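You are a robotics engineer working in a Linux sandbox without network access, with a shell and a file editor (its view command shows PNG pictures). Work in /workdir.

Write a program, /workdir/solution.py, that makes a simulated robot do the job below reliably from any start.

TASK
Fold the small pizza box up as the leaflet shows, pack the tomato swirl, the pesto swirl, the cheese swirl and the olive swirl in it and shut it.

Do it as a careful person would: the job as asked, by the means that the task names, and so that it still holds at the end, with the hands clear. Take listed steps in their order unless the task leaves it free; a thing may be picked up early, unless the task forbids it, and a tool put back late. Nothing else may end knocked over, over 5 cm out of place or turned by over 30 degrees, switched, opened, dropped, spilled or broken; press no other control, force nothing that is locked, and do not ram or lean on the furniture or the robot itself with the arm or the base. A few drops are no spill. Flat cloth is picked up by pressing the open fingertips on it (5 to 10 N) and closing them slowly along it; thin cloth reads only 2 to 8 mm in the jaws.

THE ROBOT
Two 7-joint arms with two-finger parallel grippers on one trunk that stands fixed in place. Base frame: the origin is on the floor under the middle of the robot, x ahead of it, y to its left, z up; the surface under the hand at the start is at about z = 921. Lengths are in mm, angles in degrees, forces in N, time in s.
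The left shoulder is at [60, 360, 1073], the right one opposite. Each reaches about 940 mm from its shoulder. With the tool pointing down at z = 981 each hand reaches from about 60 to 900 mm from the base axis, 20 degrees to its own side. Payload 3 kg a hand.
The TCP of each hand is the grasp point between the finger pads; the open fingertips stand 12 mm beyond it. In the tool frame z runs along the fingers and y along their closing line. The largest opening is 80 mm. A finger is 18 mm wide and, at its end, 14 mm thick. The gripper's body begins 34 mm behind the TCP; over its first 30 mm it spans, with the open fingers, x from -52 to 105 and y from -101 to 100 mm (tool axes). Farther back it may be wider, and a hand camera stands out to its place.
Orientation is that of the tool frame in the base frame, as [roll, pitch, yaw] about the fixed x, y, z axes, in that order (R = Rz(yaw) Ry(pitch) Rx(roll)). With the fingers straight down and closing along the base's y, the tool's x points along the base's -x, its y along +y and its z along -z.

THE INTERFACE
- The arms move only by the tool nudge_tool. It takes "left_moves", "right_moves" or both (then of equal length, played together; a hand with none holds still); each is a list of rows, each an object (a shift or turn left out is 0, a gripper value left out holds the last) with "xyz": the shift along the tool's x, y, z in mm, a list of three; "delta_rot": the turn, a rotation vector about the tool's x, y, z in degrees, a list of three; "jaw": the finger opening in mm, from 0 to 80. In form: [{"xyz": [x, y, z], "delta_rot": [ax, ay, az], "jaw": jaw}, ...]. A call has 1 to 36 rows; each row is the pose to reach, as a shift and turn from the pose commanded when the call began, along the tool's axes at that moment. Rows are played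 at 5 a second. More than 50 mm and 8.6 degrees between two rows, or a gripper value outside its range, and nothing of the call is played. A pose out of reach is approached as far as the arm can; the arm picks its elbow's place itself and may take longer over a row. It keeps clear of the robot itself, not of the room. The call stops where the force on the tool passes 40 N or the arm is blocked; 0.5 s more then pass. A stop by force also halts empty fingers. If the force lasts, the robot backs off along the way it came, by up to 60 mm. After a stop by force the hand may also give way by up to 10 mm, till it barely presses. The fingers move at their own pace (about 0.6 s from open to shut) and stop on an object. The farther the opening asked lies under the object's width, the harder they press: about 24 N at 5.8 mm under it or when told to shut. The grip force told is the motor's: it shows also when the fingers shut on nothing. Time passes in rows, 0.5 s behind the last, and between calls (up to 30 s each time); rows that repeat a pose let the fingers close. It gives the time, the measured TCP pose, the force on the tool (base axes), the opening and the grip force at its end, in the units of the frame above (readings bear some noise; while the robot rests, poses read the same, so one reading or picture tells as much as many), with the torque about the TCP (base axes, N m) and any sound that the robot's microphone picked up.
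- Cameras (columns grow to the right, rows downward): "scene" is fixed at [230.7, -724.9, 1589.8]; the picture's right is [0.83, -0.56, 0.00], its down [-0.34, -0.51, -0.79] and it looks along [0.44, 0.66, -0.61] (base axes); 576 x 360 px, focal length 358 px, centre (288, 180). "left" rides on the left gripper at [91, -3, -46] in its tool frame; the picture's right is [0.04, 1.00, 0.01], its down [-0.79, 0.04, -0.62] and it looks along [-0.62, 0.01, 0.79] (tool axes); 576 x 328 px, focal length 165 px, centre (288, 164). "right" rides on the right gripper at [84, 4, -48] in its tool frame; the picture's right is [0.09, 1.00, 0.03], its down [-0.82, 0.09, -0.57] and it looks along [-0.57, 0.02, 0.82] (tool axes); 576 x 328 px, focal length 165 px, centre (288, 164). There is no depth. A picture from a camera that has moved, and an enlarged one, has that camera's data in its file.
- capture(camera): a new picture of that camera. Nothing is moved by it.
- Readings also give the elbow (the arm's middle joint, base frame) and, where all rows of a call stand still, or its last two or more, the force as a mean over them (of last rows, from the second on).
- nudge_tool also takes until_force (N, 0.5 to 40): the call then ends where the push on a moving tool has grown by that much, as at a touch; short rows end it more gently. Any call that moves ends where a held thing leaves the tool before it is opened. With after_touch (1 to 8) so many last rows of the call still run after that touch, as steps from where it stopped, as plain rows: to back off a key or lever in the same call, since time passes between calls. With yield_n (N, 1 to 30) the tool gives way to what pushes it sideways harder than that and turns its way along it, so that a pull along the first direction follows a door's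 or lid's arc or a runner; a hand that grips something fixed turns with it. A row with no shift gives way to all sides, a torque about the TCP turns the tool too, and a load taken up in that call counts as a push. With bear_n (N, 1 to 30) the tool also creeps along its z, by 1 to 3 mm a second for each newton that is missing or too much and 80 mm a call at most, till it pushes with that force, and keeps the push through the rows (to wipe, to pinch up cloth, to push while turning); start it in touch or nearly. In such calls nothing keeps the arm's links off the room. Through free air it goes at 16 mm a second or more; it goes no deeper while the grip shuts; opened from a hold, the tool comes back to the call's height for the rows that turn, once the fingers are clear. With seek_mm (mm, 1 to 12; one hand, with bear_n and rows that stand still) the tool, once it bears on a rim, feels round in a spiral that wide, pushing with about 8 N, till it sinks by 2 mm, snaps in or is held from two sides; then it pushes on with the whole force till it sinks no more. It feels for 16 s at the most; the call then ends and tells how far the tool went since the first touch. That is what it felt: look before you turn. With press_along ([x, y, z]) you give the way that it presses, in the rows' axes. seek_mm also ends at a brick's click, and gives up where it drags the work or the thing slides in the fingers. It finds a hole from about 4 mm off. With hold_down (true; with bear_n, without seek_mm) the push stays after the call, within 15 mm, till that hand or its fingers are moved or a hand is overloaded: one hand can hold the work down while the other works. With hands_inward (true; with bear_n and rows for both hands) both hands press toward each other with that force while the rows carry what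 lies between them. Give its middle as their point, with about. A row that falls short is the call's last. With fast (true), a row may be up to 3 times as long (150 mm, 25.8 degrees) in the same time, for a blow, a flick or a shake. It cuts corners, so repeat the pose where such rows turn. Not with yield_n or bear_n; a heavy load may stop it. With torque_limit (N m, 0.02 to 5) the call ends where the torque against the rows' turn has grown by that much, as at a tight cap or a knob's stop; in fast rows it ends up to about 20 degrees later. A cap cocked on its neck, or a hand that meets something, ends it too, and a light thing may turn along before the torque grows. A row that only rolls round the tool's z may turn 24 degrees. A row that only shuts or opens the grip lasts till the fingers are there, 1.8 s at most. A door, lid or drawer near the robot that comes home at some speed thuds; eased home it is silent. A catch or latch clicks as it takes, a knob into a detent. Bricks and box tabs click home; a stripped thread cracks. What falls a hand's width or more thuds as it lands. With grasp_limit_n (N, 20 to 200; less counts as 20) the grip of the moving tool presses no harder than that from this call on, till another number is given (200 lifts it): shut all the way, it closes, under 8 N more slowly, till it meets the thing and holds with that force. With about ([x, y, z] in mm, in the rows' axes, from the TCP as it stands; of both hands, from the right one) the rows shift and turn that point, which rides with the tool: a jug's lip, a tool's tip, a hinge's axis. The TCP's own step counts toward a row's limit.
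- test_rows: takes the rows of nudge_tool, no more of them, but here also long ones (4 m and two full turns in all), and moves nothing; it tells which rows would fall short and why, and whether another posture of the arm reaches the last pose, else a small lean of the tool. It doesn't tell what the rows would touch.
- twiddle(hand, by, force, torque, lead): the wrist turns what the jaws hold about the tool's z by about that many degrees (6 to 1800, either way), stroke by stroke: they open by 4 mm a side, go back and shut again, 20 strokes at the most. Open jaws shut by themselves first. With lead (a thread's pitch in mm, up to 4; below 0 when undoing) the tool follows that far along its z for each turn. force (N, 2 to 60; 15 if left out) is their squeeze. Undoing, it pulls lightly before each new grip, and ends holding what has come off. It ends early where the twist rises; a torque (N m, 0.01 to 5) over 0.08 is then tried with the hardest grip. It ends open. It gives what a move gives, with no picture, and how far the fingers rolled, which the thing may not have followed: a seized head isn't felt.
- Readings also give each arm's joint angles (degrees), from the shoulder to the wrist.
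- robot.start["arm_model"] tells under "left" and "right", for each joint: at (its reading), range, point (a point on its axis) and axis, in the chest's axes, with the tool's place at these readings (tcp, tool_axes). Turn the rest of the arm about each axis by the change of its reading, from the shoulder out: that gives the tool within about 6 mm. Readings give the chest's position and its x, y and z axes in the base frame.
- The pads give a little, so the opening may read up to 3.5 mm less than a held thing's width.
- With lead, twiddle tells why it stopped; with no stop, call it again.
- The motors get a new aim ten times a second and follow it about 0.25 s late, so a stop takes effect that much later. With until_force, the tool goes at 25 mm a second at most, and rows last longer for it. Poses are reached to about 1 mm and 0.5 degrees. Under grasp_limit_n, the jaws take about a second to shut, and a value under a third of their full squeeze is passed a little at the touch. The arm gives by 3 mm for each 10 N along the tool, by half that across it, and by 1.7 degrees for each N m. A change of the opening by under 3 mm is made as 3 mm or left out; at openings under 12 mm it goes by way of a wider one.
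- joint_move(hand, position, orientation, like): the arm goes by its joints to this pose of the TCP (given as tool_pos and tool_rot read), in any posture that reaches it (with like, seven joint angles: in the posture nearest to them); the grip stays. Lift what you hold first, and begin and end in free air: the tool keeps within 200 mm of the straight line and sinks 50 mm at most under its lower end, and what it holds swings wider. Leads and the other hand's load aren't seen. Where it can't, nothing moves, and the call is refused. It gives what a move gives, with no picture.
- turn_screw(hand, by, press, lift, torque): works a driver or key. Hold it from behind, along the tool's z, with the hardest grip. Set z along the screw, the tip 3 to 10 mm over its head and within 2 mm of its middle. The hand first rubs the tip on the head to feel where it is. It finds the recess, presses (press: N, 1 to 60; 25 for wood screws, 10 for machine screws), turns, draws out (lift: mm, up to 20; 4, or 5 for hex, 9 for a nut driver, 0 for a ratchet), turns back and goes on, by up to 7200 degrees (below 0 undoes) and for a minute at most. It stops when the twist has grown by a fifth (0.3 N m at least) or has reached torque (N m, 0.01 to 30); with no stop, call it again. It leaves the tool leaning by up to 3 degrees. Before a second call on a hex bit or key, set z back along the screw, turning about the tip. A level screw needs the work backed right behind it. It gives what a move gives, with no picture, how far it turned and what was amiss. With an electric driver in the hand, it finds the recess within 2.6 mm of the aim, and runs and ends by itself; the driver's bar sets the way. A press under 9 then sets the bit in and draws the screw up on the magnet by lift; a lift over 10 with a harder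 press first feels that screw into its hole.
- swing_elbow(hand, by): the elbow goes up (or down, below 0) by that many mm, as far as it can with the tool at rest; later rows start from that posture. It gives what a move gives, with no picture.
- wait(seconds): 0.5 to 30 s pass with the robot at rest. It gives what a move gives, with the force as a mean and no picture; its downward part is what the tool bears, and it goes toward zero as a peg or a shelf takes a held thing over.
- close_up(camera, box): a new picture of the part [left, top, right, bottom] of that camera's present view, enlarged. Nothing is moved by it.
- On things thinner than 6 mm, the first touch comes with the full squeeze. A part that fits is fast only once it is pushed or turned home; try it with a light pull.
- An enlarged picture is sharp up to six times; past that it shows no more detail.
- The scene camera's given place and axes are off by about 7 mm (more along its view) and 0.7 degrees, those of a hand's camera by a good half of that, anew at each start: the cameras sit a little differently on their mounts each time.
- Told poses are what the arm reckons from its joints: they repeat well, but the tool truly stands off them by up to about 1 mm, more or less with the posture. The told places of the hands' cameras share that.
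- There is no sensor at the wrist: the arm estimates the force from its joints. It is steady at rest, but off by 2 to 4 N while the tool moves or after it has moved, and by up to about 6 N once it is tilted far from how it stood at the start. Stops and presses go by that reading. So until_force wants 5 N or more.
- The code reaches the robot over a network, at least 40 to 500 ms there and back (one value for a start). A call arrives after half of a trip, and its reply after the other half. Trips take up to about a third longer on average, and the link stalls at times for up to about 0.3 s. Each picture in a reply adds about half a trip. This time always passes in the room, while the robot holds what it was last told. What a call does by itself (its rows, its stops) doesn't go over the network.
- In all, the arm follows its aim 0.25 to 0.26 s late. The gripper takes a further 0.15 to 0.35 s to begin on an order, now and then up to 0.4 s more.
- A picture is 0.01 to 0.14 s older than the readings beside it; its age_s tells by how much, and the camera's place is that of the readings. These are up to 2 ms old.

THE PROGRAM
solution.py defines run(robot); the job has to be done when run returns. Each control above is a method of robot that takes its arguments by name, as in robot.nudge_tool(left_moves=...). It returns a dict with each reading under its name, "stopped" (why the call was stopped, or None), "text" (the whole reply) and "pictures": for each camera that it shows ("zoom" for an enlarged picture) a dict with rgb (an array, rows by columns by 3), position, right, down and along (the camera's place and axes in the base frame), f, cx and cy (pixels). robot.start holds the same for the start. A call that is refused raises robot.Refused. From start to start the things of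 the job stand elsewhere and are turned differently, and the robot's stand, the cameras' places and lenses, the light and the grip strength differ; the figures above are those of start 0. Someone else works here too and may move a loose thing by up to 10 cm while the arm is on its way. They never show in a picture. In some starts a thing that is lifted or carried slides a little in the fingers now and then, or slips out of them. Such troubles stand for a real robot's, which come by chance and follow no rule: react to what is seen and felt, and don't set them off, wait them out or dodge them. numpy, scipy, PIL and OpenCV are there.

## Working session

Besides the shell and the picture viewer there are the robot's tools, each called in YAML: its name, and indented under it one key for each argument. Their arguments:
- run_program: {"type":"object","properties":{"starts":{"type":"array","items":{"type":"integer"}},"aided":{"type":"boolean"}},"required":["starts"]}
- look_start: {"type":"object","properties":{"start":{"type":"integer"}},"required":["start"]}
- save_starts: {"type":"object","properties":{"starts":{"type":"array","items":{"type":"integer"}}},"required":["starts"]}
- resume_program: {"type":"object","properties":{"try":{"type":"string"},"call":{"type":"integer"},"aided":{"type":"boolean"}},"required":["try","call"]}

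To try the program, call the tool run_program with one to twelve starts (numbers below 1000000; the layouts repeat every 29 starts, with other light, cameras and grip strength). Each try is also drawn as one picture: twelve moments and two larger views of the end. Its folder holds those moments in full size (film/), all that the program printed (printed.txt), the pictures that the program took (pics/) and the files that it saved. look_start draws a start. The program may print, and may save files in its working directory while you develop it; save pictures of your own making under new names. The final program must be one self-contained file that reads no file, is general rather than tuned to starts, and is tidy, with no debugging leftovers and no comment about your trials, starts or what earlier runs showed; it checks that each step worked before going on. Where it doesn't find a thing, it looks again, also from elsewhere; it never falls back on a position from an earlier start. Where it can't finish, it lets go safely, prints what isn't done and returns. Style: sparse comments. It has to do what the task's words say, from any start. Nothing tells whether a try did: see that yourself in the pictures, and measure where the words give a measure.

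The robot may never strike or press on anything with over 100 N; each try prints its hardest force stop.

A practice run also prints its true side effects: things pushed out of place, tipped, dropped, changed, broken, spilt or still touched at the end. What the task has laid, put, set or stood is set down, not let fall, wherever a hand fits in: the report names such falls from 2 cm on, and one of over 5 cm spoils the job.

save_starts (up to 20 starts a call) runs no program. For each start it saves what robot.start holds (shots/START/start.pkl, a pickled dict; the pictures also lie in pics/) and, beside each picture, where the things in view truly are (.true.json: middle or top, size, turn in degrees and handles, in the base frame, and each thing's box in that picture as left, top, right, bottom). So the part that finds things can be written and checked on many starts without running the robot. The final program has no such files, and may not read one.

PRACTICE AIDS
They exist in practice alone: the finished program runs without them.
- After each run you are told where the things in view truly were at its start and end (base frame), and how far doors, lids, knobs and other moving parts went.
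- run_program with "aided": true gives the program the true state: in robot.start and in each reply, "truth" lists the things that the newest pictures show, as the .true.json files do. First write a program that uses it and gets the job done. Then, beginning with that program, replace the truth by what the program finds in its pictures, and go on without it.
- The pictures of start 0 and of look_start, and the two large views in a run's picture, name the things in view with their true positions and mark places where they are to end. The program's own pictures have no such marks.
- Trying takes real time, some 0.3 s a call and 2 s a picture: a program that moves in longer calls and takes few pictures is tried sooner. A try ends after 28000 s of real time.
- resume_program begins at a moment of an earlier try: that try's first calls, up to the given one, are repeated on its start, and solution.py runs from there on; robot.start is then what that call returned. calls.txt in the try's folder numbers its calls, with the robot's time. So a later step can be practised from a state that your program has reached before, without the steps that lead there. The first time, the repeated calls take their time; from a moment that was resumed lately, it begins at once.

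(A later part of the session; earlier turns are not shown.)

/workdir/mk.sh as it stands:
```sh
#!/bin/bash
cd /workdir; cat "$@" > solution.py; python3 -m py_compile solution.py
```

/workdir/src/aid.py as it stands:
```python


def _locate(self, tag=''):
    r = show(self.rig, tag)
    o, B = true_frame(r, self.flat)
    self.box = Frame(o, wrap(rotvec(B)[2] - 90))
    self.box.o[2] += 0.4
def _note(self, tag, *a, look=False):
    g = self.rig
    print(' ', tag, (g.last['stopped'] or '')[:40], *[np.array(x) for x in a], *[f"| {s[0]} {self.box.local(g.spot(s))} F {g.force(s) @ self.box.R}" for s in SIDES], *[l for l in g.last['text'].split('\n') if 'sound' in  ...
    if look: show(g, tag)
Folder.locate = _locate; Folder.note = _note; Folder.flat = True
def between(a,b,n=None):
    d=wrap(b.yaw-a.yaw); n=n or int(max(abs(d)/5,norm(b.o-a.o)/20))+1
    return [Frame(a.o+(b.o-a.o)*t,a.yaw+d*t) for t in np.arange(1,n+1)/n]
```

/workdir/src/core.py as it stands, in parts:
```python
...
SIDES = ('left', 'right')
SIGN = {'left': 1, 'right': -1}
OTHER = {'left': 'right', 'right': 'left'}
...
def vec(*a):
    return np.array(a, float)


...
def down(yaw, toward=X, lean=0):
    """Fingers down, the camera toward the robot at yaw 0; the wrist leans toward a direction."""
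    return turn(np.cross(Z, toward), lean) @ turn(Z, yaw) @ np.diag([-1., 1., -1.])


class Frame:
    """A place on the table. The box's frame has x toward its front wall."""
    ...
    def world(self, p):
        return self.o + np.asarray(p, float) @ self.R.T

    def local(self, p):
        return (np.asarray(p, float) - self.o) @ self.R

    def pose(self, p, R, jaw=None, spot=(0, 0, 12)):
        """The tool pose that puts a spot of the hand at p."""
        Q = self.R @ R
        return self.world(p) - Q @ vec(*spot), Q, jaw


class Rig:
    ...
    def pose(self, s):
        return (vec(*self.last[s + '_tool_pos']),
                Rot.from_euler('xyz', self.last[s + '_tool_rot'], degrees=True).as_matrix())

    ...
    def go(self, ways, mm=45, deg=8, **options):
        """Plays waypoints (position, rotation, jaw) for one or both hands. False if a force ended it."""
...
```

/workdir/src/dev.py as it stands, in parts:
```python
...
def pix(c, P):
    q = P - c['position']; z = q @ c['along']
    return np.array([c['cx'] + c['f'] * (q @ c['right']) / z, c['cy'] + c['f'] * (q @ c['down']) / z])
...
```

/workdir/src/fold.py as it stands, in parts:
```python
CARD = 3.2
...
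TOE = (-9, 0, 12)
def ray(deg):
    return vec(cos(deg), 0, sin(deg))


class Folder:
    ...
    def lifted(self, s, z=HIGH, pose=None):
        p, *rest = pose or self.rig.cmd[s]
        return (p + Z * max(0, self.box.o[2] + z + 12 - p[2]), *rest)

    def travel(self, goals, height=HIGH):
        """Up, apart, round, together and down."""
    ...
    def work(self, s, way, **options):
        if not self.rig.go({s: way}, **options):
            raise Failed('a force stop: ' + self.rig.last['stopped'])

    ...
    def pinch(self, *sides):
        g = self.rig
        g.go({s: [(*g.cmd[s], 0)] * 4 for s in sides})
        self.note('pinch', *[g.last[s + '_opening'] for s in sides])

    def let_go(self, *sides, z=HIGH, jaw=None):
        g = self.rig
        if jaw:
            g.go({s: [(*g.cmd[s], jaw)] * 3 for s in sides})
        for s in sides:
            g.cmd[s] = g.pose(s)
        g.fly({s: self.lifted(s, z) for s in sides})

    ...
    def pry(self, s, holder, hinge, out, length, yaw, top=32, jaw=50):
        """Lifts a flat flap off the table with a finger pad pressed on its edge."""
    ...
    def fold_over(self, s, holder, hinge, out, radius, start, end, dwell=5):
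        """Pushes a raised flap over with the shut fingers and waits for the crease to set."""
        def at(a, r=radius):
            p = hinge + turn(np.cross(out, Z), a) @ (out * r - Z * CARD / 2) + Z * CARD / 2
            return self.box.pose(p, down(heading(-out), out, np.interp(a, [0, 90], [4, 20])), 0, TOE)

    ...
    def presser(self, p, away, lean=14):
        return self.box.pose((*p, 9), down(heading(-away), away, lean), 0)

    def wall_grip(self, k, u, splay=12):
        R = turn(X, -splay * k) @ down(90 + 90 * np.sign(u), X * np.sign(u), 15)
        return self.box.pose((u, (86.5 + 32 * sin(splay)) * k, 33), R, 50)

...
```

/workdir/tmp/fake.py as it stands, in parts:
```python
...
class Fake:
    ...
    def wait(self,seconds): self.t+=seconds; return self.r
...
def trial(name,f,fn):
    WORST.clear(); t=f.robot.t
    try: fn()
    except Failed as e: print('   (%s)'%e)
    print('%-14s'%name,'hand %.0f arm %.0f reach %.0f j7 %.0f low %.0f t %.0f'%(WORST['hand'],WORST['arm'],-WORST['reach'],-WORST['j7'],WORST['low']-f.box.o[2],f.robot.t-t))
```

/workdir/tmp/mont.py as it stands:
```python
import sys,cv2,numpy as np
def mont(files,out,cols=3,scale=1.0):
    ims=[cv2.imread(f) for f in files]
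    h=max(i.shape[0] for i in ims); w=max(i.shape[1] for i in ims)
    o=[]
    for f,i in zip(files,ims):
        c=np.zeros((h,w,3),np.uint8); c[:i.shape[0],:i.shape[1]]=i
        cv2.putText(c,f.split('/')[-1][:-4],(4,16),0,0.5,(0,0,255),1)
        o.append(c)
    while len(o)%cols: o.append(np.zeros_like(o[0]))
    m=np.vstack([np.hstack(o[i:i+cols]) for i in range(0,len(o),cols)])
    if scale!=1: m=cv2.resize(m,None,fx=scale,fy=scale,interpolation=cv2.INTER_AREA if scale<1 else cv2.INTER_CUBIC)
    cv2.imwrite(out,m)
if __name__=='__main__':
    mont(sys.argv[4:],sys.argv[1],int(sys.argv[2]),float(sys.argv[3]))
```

resume_program:
  try: "033_start26"
  call: 128
  aided: true

```text
start 26: the program ran to its end; ended at 297 s after 17 calls; force stops 0; side effects: none; picture: runs/034_start26/film.png
truly, at the start (base frame, mm): small pizza box middle [706.0, -223.0, 919.0], turned 60.0 degrees; tomato swirl middle [759.0, 195.0, 940.0], turned -152.0 degrees; small pizza box inside top [704.0, -223.0, 920.0], turned 60.0 degrees; pesto swirl middle [742.0, 267.0, 940.0], turned -112.0 degrees; cheese swirl middle [852.0, 218.0, 940.0], turned -30.0 degrees; olive swirl middle [851.0, 287.0, 940.0], turned -65.0 degrees; small pizza box left lid wing middle [453.0, -197.0, 919.0], turned to 0.0 degrees (shut 90.0, open 0.0); small pizza box left back ear middle [549.0, -263.0, 919.0], turned to 0.0 degrees (shut 90.0, open 0.0); small pizza box lid middle [506.0, -110.0, 919.0], turned to 0.0 degrees (shut 90.0, open 0.0); small pizza box back wall middle [604.0, -165.0, 919.0], turned to -0.0 degrees (shut 90.0, open 0.0); small pizza box lid flap middle [413.0, -57.0, 919.0], turned to 0.0 degrees (shut 90.0, open 0.0); small pizza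 box right lid wing middle [554.0, -20.0, 919.0], turned to 0.0 degrees (shut 90.0, open 0.0); small pizza box left side middle [650.0, -321.0, 919.0], turned to 0.0 degrees (shut 90.0, open 0.0); small serving board middle [785.0, 254.0, 923.0], turned -82.0 degrees; small pizza box right back ear middle [660.0, -68.0, 919.0], turned to 0.0 degrees (shut 90.0, open 0.0); small pizza box right side middle [761.0, -126.0, 919.0], turned to 0.0 degrees (shut 90.0, open 0.0)
truly, at the end (base frame, mm): small pizza box middle [493.0, -89.0, 919.0], turned 57.0 degrees; tomato swirl middle [759.0, 195.0, 940.0], turned -152.0 degrees; small pizza box inside top [492.0, -88.0, 921.0], turned 57.0 degrees; pesto swirl middle [742.0, 267.0, 940.0], turned -112.0 degrees; cheese swirl middle [852.0, 218.0, 940.0], turned -30.0 degrees; olive swirl middle [851.0, 287.0, 940.0], turned -65.0 degrees; small pizza box wall top middle [567.0, -138.0, 971.0], turned to 70.0 degrees (shut 90.0, open 0.0); small pizza box inner wall middle [564.0, -135.0, 947.0], turned to 107.7 degrees (shut 90.0, open 0.0); small pizza box front wall middle [570.0, -139.0, 945.0], turned to 89.7 degrees (shut 90.0, open 0.0); small pizza box right back ear middle [447.0, 11.0, 945.0], turned to 79.4 degrees (shut 90.0, open 0.0); small pizza box left front ear middle [536.0, -186.0, 945.0], turned to 89.6 degrees (shut 90.0, open 0.0); small pizza box right side middle [541.0, -16.0, 945.0], turned to 89.2 degrees (shut 90.0, open 0.0); small pizza box left side middle [446.0, -162.0, 945.0], turned to 88.3 degrees (shut 90.0, open 0.0); small pizza box back wall middle [395.0, -25.0, 919.0], turned to 0.1 degrees (shut 90.0, open 0.0); small pizza box left back ear middle [383.0, -88.0, 945.0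], turned to 79.4 degrees (shut 90.0, open 0.0); small pizza box right lid wing middle [354.0, 123.0, 919.0], turned to 0.2 degrees (shut 90.0, open 0.0)
truly, parts that move: small pizza box left lid wing turns from 90 (shut) to 0 (open) degrees: 0 at the start, 0 to 0 on the way, 0 at the end; small pizza box left back ear turns from 90 (shut) to 0 (open) degrees: 0 at the start, 0 to 79.4 on the way, 79.4 at the end; small pizza box lid turns from 90 (shut) to 0 (open) degrees: 0 at the start, -0.1 to 0 on the way, -0.1 at the end; small pizza box back wall turns from 90 (shut) to 0 (open) degrees: -0 at the start, -0.6 to 0.1 on the way, 0.1 at the end; small pizza box lid flap turns from 90 (shut) to 0 (open) degrees: 0 at the start, 0 to 0 on the way, 0 at the end; small pizza box right lid wing turns from 90 (shut) to 0 (open) degrees: 0 at the start, 0 to 0.2 on the way, 0.2 at the end; small pizza box left side turns from 90 (shut) to 0 (open) degrees: 0 at the start, 0 to 90.2 on the way, 88.3 at the end; small pizza box right back ear turns from 90 (shut) to 0 (open) degrees: 0 at the start, 0 to 79.4 on the way, 79.4 at the end
##  271.4 [493.0, -89.0, 919.0] 57.0  fwl 90 iwl 109 lber 79 lse 88 rber 79 rse 89 wtp 70
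  z54  0.0 | l [-58.   86.   33.3] F [0.1 1.4 0.2] | r [ 86.  -13.4  56.2] F [-0.7 -1.7  6.8]
## z54 276.6 [493.0, -89.0, 919.0] 57.0  fwl 90 iwl 108 lber 79 lse 88 rber 79 rse 89 wtp 70
[]
  z52  0.0 | l [-58.   86.   33.3] F [0.4 1.6 0. ] | r [ 86.  -13.4  56.1] F [-1.2 -2.3  9.3]
## z52 277.6 [493.0, -89.0, 919.0] 57.0  fwl 90 iwl 108 lber 79 lse 88 rber 79 rse 89 wtp 70
[]
  z50  0.0 | l [-58.   86.   33.4] F [ 1.   1.6 -0.2] | r [ 86.1 -13.4  56. ] F [-2.  -3.4 13.2]
## z50 278.6 [493.0, -89.0, 919.0] 57.0  fwl 90 iwl 108 lber 79 lse 88 rber 79 rse 89 wtp 70
[]
  up  0.0 | l [-57.9  86.   33.3] F [-0.2  1.3  0.4] | r [ 85.6 -13.6  64.7] F [ 0.3 -1.2 -2. ]
## up 284.7 [493.0, -89.0, 919.0] 57.0  fwl 90 iwl 108 lber 79 lse 88 rber 79 rse 89 wtp 70
[]
##  287.8 [493.0, -89.0, 919.0] 57.0  fwl 90 iwl 108 lber 79 lse 88 rber 79 rse 89 wtp 70
##  287.8 [493.0, -89.0, 919.0] 57.0  fwl 90 iwl 108 lber 79 lse 88 rber 79 rse 89 wtp 70
```

```bash
cd /workdir && ls runs/034_start26/pics | tail -4; python3 tmp/mont.py tmp/a.png 2 1.3 runs/034_start26/pics/*zoom.png runs/034_start26/film/11*.png
```

```text
179_scene.json
179_scene.png
180_zoom.json
180_zoom.png
```

View /workdir/tmp/a.png

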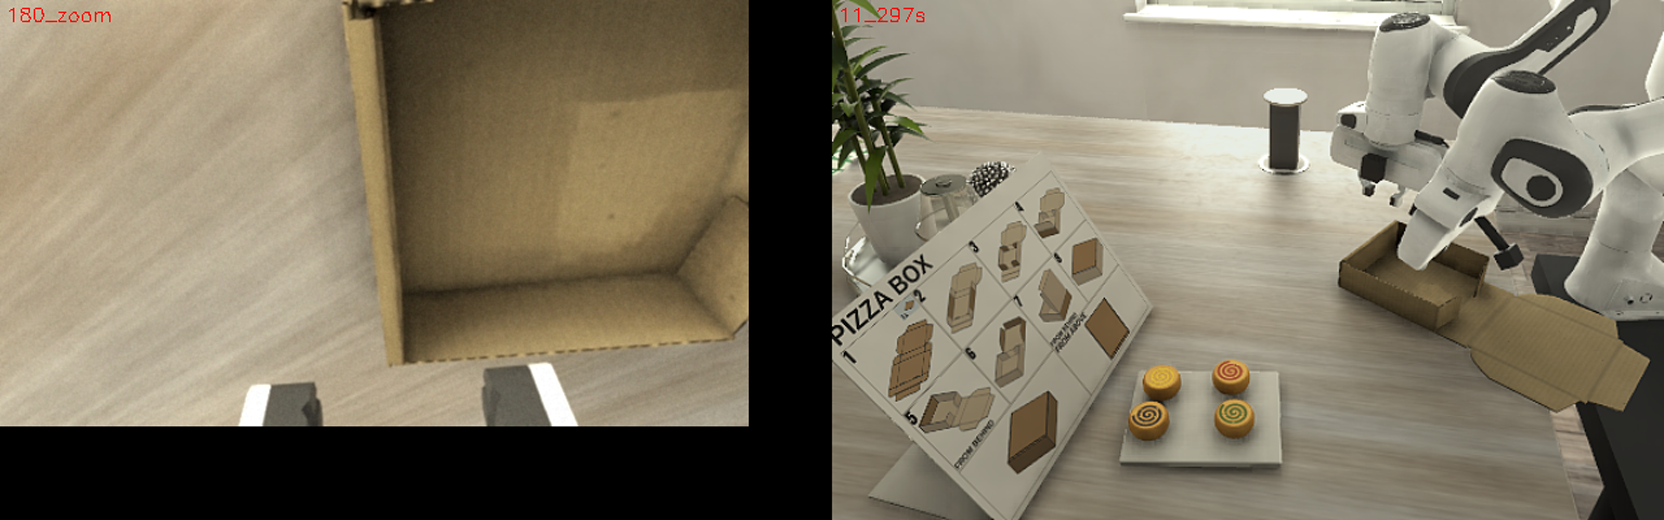

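```bash
cd /workdir && tail -1 runs/034_start26/calls.txt; cat > src/e17.py <<'E'

def run(robot):
    f=Folder(robot); g=f.rig; f.flat=False
    f.locate(); b=f.box; s='right'; yaw=90; outer=np.sign((X @ down(yaw))[1])
    def at(u,z,lean,jaw): return b.pose((u,-14,z),down(yaw,X,lean),jaw)
    def say(t): f.note(t,g.last[s+'_opening'],look=True); print([l for l in g.last['text'].split('\n') if not l.startswith(('left', 'right', 'chest','time'))])
    def look():
        f.travel({s:b.pose((70,-40,70),down(0),60),'left':b.pose((0,260,150),down(0),60)})
        c=robot.capture(camera=s)['pictures'][s]; u=pix(c,b.world((83,-47,3)))
        robot.close_up(camera=s,box=[int(u[0]-60),int(u[1]-34),int(u[0]+60),int(u[1]+34)])
    look()
    f.travel({s:at(88,14,0,50)})
    f.work(s,[at(88,14,0,0)]*4); say('a')
    f.work(s,[at(88,14,-6,0)]*2); say('b')
    f.work(s,[at(88,14,-6,13)]*2); say('c')
    f.work(s,[at(88,14,0,50)]*4); say('open')
    f.work(s,[at(88,32,0,50)]*2+[at(88,32,0,0)]*4)
    f.work(s,[at(88,30,-7,0),at(88,28,-14,0)]); say('d')
    robot.wait(seconds=3)
    f.work(s,[at(88,28,-14,50)]*4); say('open')
    look()
E
./mk.sh src/core.py src/fold.py src/dev.py src/aid.py src/clash.py src/e17.py
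```

```text
145 297.0 s close_up
```

resume_program:
  try: "034_start26"
  call: 145
  aided: true

```text
start 26: the program ran to its end; ended at 330 s after 22 calls; force stops 0; side effects: none; picture: runs/035_start26/film.png
truly, at the start (base frame, mm): small pizza box middle [706.0, -223.0, 919.0], turned 60.0 degrees; tomato swirl middle [759.0, 195.0, 940.0], turned -152.0 degrees; small pizza box inside top [704.0, -223.0, 920.0], turned 60.0 degrees; pesto swirl middle [742.0, 267.0, 940.0], turned -112.0 degrees; cheese swirl middle [852.0, 218.0, 940.0], turned -30.0 degrees; olive swirl middle [851.0, 287.0, 940.0], turned -65.0 degrees; small pizza box left lid wing middle [453.0, -197.0, 919.0], turned to 0.0 degrees (shut 90.0, open 0.0); small pizza box left back ear middle [549.0, -263.0, 919.0], turned to 0.0 degrees (shut 90.0, open 0.0); small pizza box lid middle [506.0, -110.0, 919.0], turned to 0.0 degrees (shut 90.0, open 0.0); small pizza box back wall middle [604.0, -165.0, 919.0], turned to -0.0 degrees (shut 90.0, open 0.0); small pizza box lid flap middle [413.0, -57.0, 919.0], turned to 0.0 degrees (shut 90.0, open 0.0); small pizza box right lid wing middle [554.0, -20.0, 919.0], turned to 0.0 degrees (shut 90.0, open 0.0); small pizza box left side middle [650.0, -321.0, 919.0], turned to 0.0 degrees (shut 90.0, open 0.0); small serving board middle [785.0, 254.0, 923.0], turned -82.0 degrees; small pizza box right back ear middle [660.0, -68.0, 919.0], turned to 0.0 degrees (shut 90.0, open 0.0); small pizza box right side middle [761.0, -126.0, 919.0], turned to 0.0 degrees (shut 90.0, open 0.0)
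truly, at the end (base frame, mm): small pizza box middle [492.0, -87.0, 919.0], turned 57.0 degrees; tomato swirl middle [759.0, 195.0, 940.0], turned -152.0 degrees; small pizza box inside top [491.0, -86.0, 921.0], turned 57.0 degrees; pesto swirl middle [742.0, 267.0, 940.0], turned -112.0 degrees; cheese swirl middle [852.0, 218.0, 940.0], turned -30.0 degrees; olive swirl middle [851.0, 287.0, 940.0], turned -65.0 degrees; small pizza box wall top middle [566.0, -135.0, 971.0], turned to 78.7 degrees (shut 90.0, open 0.0); small pizza box left front ear middle [534.0, -183.0, 945.0], turned to 89.6 degrees (shut 90.0, open 0.0); small pizza box inner wall middle [563.0, -133.0, 946.0], turned to 100.3 degrees (shut 90.0, open 0.0); small pizza box front wall middle [569.0, -137.0, 945.0], turned to 89.6 degrees (shut 90.0, open 0.0); small pizza box left side middle [444.0, -159.0, 945.0], turned to 88.8 degrees (shut 90.0, open 0.0); small pizza box right side middle [540.0, -14.0, 945.0], turned to 88.8 degrees (shut 90.0, open 0.0); small pizza box left back ear middle [381.0, -85.0, 945.0], turned to 79.4 degrees (shut 90.0, open 0.0); small pizza box right back ear middle [446.0, 14.0, 945.0], turned to 79.4 degrees (shut 90.0, open 0.0); small pizza box back wall middle [394.0, -22.0, 919.0], turned to -0.0 degrees (shut 90.0, open 0.0); small serving board middle [785.0, 254.0, 923.0], turned -82.0 degrees
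truly, parts that move: small pizza box left lid wing turns from 90 (shut) to 0 (open) degrees: 0 at the start, 0 to 0 on the way, 0 at the end; small pizza box left back ear turns from 90 (shut) to 0 (open) degrees: 0 at the start, 0 to 79.4 on the way, 79.4 at the end; small pizza box lid turns from 90 (shut) to 0 (open) degrees: 0 at the start, 0 to 0 on the way, 0 at the end; small pizza box back wall turns from 90 (shut) to 0 (open) degrees: -0 at the start, -0.1 to 0.7 on the way, -0 at the end; small pizza box lid flap turns from 90 (shut) to 0 (open) degrees: 0 at the start, 0 to 0 on the way, 0 at the end; small pizza box right lid wing turns from 90 (shut) to 0 (open) degrees: 0 at the start, 0 to 0.2 on the way, 0.2 at the end; small pizza box left side turns from 90 (shut) to 0 (open) degrees: 0 at the start, 0 to 88.8 on the way, 88.8 at the end; small pizza box right back ear turns from 90 (shut) to 0 (open) degrees: 0 at the start, 0 to 79.4 on the way, 79.4 at the end
##  297.0 [493.0, -89.0, 919.0] 57.0  fwl 90 iwl 108 lber 79 lfer 90 lse 88 rber 79 rse 89 wtp 70
  a  9.1 | l [-11.4 277.7 151.2] F [0.2 2.1 0.4] | r [ 88.3 -13.3  14.1] F [ 0.5 -1.  -1.7]
## a 309.1 [494.0, -89.0, 919.0] 57.0  fwl 90 iwl 108 lber 79 lfer 90 lse 88 rber 79 rse 88 wtp 72
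[]
  b  9.9 | l [-11.4 277.7 151.3] F [-0.2  1.9  0.4] | r [ 88.2 -13.7  15.9] F [ 1.5 -1.7  1.3]
## b 310.3 [493.0, -89.0, 920.0] 57.0 1 fwl 90 iwl 105 lber 79 lfer 90 lse 89 rber 79 rse 89 wtp 76
[]
  c  13.0 | l [-11.4 277.7 151.3] F [-0.1  2.2  0.3] | r [ 88.4 -13.8  14.2] F [ 0.7 -1.1 -0.3]
## c 312.1 [493.0, -89.0, 919.0] 57.0  fwl 90 iwl 103 lber 79 lfer 90 lse 89 rber 79 rse 89 wtp 76
[]
  open  49.9 | l [-11.4 277.7 151.2] F [-0.3  1.7  0.2] | r [ 88.1 -14.3  13.9] F [-0.1 -0.6 -0.7]
## open 313.7 [493.0, -89.0, 919.0] 57.0  fwl 90 iwl 103 lber 79 lfer 90 lse 89 rber 79 rse 89 wtp 76
[]
  d  13.0 | l [-11.5 277.6 151.2] F [-0.2  1.2  0.2] | r [ 87.5 -13.2  30.8] F [ 2.2 -1.2  4.6] heard: click, click
## d 317.8 [492.0, -87.0, 919.0] 57.0  fwl 90 iwl 101 lber 79 lfer 90 lse 89 rber 79 rse 89 wtp 80
['heard: click, click']
  open  50.2 | l [-11.4 277.7 151.2] F [-0.2  1.6  0.1] | r [ 86.7 -12.8  31.6] F [ 1.2 -0.8 -1. ]
## open 324.3 [492.0, -87.0, 919.0] 57.0  fwl 90 iwl 100 lber 79 lfer 90 lse 89 rber 79 rse 89 wtp 79
[]
```

```bash
cd /workdir && d=$(ls -d runs/* | tail -1); python3 tmp/mont.py tmp/a.png 2 1.3 $d/pics/*zoom.png
```

```text
(no output)
```

View /workdir/tmp/a.png

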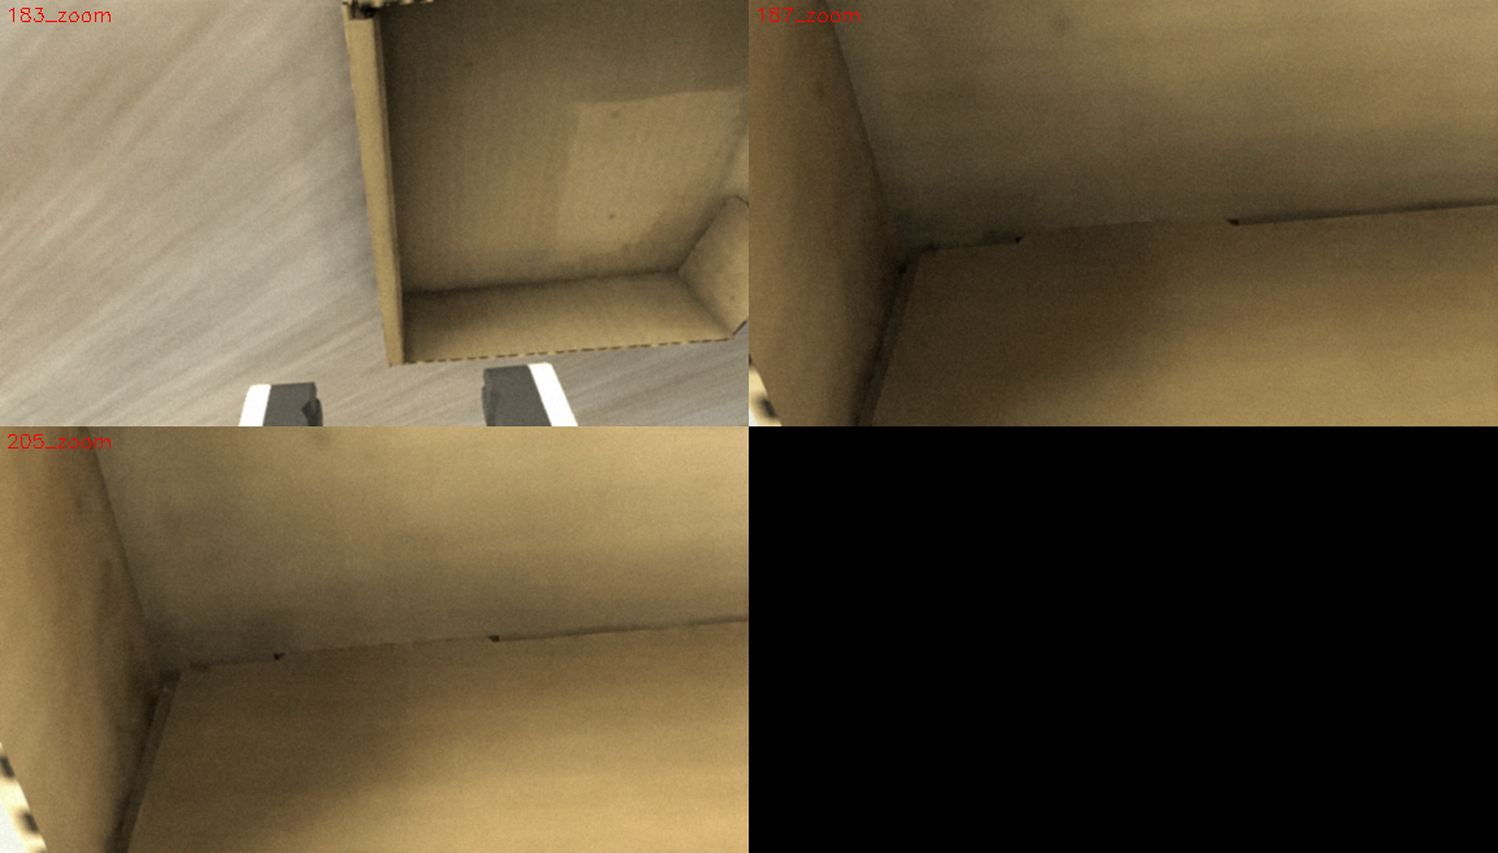

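```bash
cd /workdir
tail -1 runs/035_start26/calls.txt
cat >> src/fold.py <<'E'

    def carry(self, s, path):
        g, b = self.rig, self.box
        self.travel({s: self.wall_grip(SIGN[s], -50, 1)})
        self.pinch(s)
        p, R = g.cmd[s]
        self.work(s, [(f.world(b.local(p)), f.R @ b.R.T @ R) for f in path], mm=25)
        self.let_go(s, jaw=40)

    def lift_lid(self, s):
        b = self.box

        def at(a, jaw=None):
            p = vec(-91.5, 0, CARD / 2) + 224.3 * ray(180 - a) + 26 * ray(115 - a)
            return b.pose(p, down(-90 * SIGN[s], -X, 25 - a), jaw)

        self.travel({OTHER[s]: self.wall_grip(-SIGN[s], 55, 1, 25), s: at(0, 50)})
        self.pinch(*SIDES)
        self.work(s, [at(a) for a in range(0, 56, 5)])
        self.robot.wait(seconds=3)
        self.note('lifted', look=True)
        self.work(s, [at(a) for a in range(55, 24, -5)] + [at(25, 50)] * 3)
        self.note('rest', look=True)

    def shut_lid(self, s):
        g, b, t = self.rig, self.box, OTHER[s]
        yaw = -90 * SIGN[s]
        inner = np.sign((X @ down(yaw))[1])

        def point(a, reach):
            wall = min(90, a - np.interp(a, [25, 45], [1, 7]))
            return vec(-91.5, 0, CARD / 2) + 51.2 * ray(180 - wall) + reach * ray(180 - a) + CARD / 2 * ray(270 - a)

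        def at(p, y=53.5):
            return b.pose(p, down(yaw, -X, 28), 80, (0, inner * y, 12))

        def tuck(a, flap, reach=29):
            p = vec(-91.5, 0, 52.8) + 173.1 * ray(180 - a) + reach * ray(180 - a - flap) + CARD / 2 * ray(270 - a - flap)
            return b.pose(p, down(180, X, 25), 0, TOE)

        self.work(s, [self.lifted(s, 165), at((-325, 0, 200)), at((-330, 0, 60))], mm=30)
        self.work(s, [at(point(a, 160)) for a in range(15, 126, 5)] + [at(point(125, 84))], mm=20)
        self.note('over', look=True)
        p, R = g.cmd[t]
        self.work(t, [(p, R, 40)] * 3 + [(p - R[:, 2] * 45, R), (p - R[:, 2] * 45 + b.R @ vec(110, 0, 20), R)])
        self.work(s, [at(point(a, 84)) for a in (130, 137, 144, 152)] + [at(point(a, 70.5), 40) for a in (157, 162)], mm=10)
        self.note('down', look=True)
        self.work(t, [b.pose((150, 0, 112), down(180, X, 25), 0, TOE)] + [tuck(162, a) for a in (30, 45)], mm=20)
        self.work(t, [tuck(162, a) for a in range(55, 106, 10)], mm=4)
        self.note('tucked', look=True)
        g.go({s: [at(point(a, 70.5), 40) for a in range(163, 170)], t: [tuck(a, 105, 29 - (a - 162) / 2) for a in range(163, 170)]})
        self.note('in', look=True)
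        self.work(t, [b.pose(p, down(180, X, lean), 0) for p, lean in (((108, 0, 66), 25), ((108, 0, 100), 15), ((66, 0, 100), 5))], mm=15)
        self.note('free', look=True)
        self.work(t, [b.pose((66, 0, 49), down(180, X, 5))], mm=5)
        self.robot.wait(seconds=6)
        self.note('pressed', look=True)
        self.let_go(*SIDES)
E
sed -i 's/def wall_grip(self, k, u, splay=12):/def wall_grip(self, k, u, splay=12, lean=15):/; s/X \* np.sign(u), 15)/X * np.sign(u), lean)/; s/np.interp(a, \[0, 90\], \[4, 20\])/np.interp(a, [0, 90, 155, 178], [4, 20, 20, 0])/' src/fold.py
cat > tmp/t1.py <<'E'
exec(open('/workdir/tmp/fake.py').read())
for psi in (-33,-45):
  f=Folder(Fake()); f.box=Frame((610,-140,918),psi); print(psi)
  park=lambda:f.travel({s:(vec(450,300*SIGN[s],1100),down(0),50) for s in SIDES})
  for s in SIDES:
    k=SIGN[s]
    for yaw in (-15,15):
      park();trial('pry%s%d'%(s,yaw),f,lambda:f.pry(s,f.presser((-215,-42*k),-Y*k,18),vec(-252,82.2*k,0),Y*k,42.3,yaw*k))
    park();trial('over',f,lambda:f.fold_over(s,f.presser((-195,-42*k),-Y*k,8),vec(-262,82.2*k,0),Y*k,34,4,168))
  park();trial('pryflap',f,lambda:f.pry('left',f.presser((-185,0),X,14),vec(-315.8,0,0),-X,41.7,-90))
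  park();trial('overflap',f,lambda:f.fold_over('left',f.presser((-190,0),X,8),vec(-315.8,0,0),-X,34,4,92))
  park();trial('lift',f,lambda:f.lift_lid('left'))
  trial('shut',f,lambda:f.shut_lid('left'))
E
python3 tmp/t1.py | grep -v '^ \|^$\|^\['
```

```text
167 329.5 s close_up
-33
pryleft-15     hand 18 arm 188 reach 430 j7 54 low 15 t 36
pryleft15      hand -6 arm 183 reach 447 j7 64 low 15 t 36
over           hand 18 arm 157 reach 432 j7 55 low 31 t 23
pryright-15    hand 18 arm 188 reach 468 j7 109 low 15 t 38
pryright15     hand -6 arm 183 reach 468 j7 135 low 15 t 38
over           hand 18 arm 157 reach 491 j7 54 low 31 t 23
pryflap        hand -8 arm 175 reach 481 j7 75 low 23 t 39
overflap       hand 59 arm 200 reach 472 j7 73 low 36 t 21
lift           hand 99 arm 255 reach 638 j7 92 low 25 t 17
shut           hand 6 arm 188 reach 705 j7 98 low 22 t 35
-45
pryleft-15     hand 18 arm 188 reach 463 j7 54 low 15 t 36
pryleft15      hand -6 arm 183 reach 480 j7 54 low 15 t 36
over           hand 18 arm 157 reach 480 j7 73 low 31 t 23
pryright-15    hand 18 arm 188 reach 497 j7 124 low 15 t 38
pryright15     hand -6 arm 183 reach 497 j7 150 low 15 t 38
over           hand 18 arm 146 reach 508 j7 64 low 31 t 24
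pryflap        hand -8 arm 175 reach 503 j7 63 low 23 t 38
overflap       hand 59 arm 200 reach 500 j7 58 low 36 t 21
lift           hand 99 arm 286 reach 637 j7 78 low 25 t 16
shut           hand 6 arm 203 reach 667 j7 88 low 22 t 35
```

```bash
cd /workdir && ls -la src tmp runs | head -120
```

```text
Run 29: crease is stiff to ~7 deg then nearly constant moment -> hinges yield one after another (front wall, wall top, inner). Front wall passes between splayed sides (98) and swings ears in -> hold side upright, pull contact outward before inner wall goes below level.
Run 31: holder lifts tray 14 so pad gets chain edge high -> works. Roll OK; unheld side's ear got dragged to 106 and popped back at 13 N (improve). 'held thing left the tool' stops occur while jaws close on springy card -> ignore.
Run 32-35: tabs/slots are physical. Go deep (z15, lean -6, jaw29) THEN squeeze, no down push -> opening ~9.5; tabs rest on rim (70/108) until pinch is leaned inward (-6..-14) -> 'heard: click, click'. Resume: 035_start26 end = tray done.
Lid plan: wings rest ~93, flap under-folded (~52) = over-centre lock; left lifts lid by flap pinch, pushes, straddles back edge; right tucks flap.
runs:
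total 140
drwxr-xr-x 35 agent agent 4096 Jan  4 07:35 .
drwxr-xr-x  9 agent agent 4096 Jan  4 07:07 ..
drwxr-xr-x  2 agent agent 4096 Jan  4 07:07 003_start7
drwxr-xr-x  2 agent agent 4096 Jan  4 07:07 004_start6
drwxr-xr-x  2 agent agent 4096 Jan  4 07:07 005_start7
drwxr-xr-x  2 agent agent 4096 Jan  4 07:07 006_start7
drwxr-xr-x  2 agent agent 4096 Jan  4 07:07 007_start7
drwxr-xr-x  2 agent agent 4096 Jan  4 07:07 008_start7
drwxr-xr-x  2 agent agent 4096 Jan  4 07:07 009_start7
drwxr-xr-x  2 agent agent 4096 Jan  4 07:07 010_start7
drwxr-xr-x  2 agent agent 4096 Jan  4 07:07 011_start7
drwxr-xr-x  2 agent agent 4096 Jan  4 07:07 012_start26
drwxr-xr-x  2 agent agent 4096 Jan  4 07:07 013_start26
drwxr-xr-x  2 agent agent 4096 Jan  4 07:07 014_start26
drwxr-xr-x  2 agent agent 4096 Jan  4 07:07 015_start26
drwxr-xr-x  2 agent agent 4096 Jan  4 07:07 016_start26
drwxr-xr-x  2 agent agent 4096 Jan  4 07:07 017_start26
drwxr-xr-x  2 agent agent 4096 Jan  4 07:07 018_start26
drwxr-xr-x  2 agent agent 4096 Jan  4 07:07 019_start26
drwxr-xr-x  2 agent agent 4096 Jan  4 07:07 020_start26
drwxr-xr-x  2 agent agent 4096 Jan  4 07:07 021_start26
drwxr-xr-x  2 agent agent 4096 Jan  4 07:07 022_start26
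drwxr-xr-x  2 agent agent 4096 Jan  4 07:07 023_start26
drwxr-xr-x  2 agent agent 4096 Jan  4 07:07 024_start26
drwxr-xr-x  2 agent agent 4096 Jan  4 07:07 025_start26
drwxr-xr-x  2 agent agent 4096 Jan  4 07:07 026_start26
drwxr-xr-x  2 agent agent 4096 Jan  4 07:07 027_start26
drwxr-xr-x  2 agent agent 4096 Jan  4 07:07 028_start26
drwxr-xr-x  2 agent agent 4096 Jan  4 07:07 029_start26
drwxr-xr-x  4 agent agent 4096 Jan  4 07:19 030_start26
drwxr-xr-x  4 agent agent 4096 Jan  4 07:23 031_start26
drwxr-xr-x  4 agent agent 4096 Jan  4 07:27 032_start26
drwxr-xr-x  4 agent agent 4096 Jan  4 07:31 033_start26
drwxr-xr-x  4 agent agent 4096 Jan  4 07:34 034_start26
drwxr-xr-x  4 agent agent 4096 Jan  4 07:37 035_start26

src:
total 108
drwxr-xr-x 2 agent agent  4096 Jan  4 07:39 .
drwxr-xr-x 9 agent agent  4096 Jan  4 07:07 ..
-rw-r--r-- 1 agent agent   722 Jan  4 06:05 aid.py
-rw-r--r-- 1 agent agent  2626 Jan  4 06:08 clash.py
-rw-r--r-- 1 agent agent  6415 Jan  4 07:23 core.py
-rw-r--r-- 1 agent agent  2093 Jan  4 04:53 dev.py
-rw-r--r-- 1 agent agent   771 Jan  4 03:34 e1.py
-rw-r--r-- 1 agent agent  1740 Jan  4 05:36 e10.py
-rw-r--r-- 1 agent agent  1483 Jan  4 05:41 e11.py
-rw-r--r-- 1 agent agent  1796 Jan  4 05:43 e12.py
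-rw-r--r-- 1 agent agent   728 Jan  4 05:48 e13.py
-rw-r--r-- 1 agent agent  1057 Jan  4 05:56 e14.py
-rw-r--r-- 1 agent agent   592 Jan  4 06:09 e15.py
-rw-r--r-- 1 agent agent   165 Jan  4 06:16 e16.py
-rw-r--r-- 1 agent agent  1059 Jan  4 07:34 e17.py
-rw-r--r-- 1 agent agent  1873 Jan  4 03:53 e2.py
-rw-r--r-- 1 agent agent  2485 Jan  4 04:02 e3.py
-rw-r--r-- 1 agent agent  1469 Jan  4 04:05 e4.py
-rw-r--r-- 1 agent agent   410 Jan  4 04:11 e5.py
-rw-r--r-- 1 agent agent  1680 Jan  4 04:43 e6.py
-rw-r--r-- 1 agent agent  1377 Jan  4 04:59 e7.py
-rw-r--r-- 1 agent agent   473 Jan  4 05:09 e8.py
-rw-r--r-- 1 agent agent  2229 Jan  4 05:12 e9.py
-rw-r--r-- 1 agent agent 10843 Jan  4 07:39 fold.py

tmp:
total 13224
drwxr-xr-x 2 agent agent    4096 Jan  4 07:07 .
drwxr-xr-x 9 agent agent    4096 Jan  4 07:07 ..
-rw-r--r-- 1 agent agent 1206234 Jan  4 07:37 a.png
-rw-r--r-- 1 agent agent    1354 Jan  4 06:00 armfit.py
-rw-r--r-- 1 agent agent 1889895 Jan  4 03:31 b.png
-rw-r--r-- 1 agent agent    1205 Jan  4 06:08 fake.py
-rw-r--r-- 1 agent agent     908 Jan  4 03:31 geo.py
-rw-r--r-- 1 agent agent    1309 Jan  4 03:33 maps.py
-rw-r--r-- 1 agent agent     729 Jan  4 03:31 mont.py
-rw-r--r-- 1 agent agent    1269 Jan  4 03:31 rect.py
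-rw-r--r-- 1 agent agent 4335839 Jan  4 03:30 scenes0.png
-rw-r--r-- 1 agent agent 4290274 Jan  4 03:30 scenes12.png
-rw-r--r-- 1 agent agent 1767700 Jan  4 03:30 scenes24.png
-rw-r--r-- 1 agent agent     898 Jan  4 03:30 sum.py
-rw-r--r-- 1 agent agent     805 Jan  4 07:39 t1.py
```

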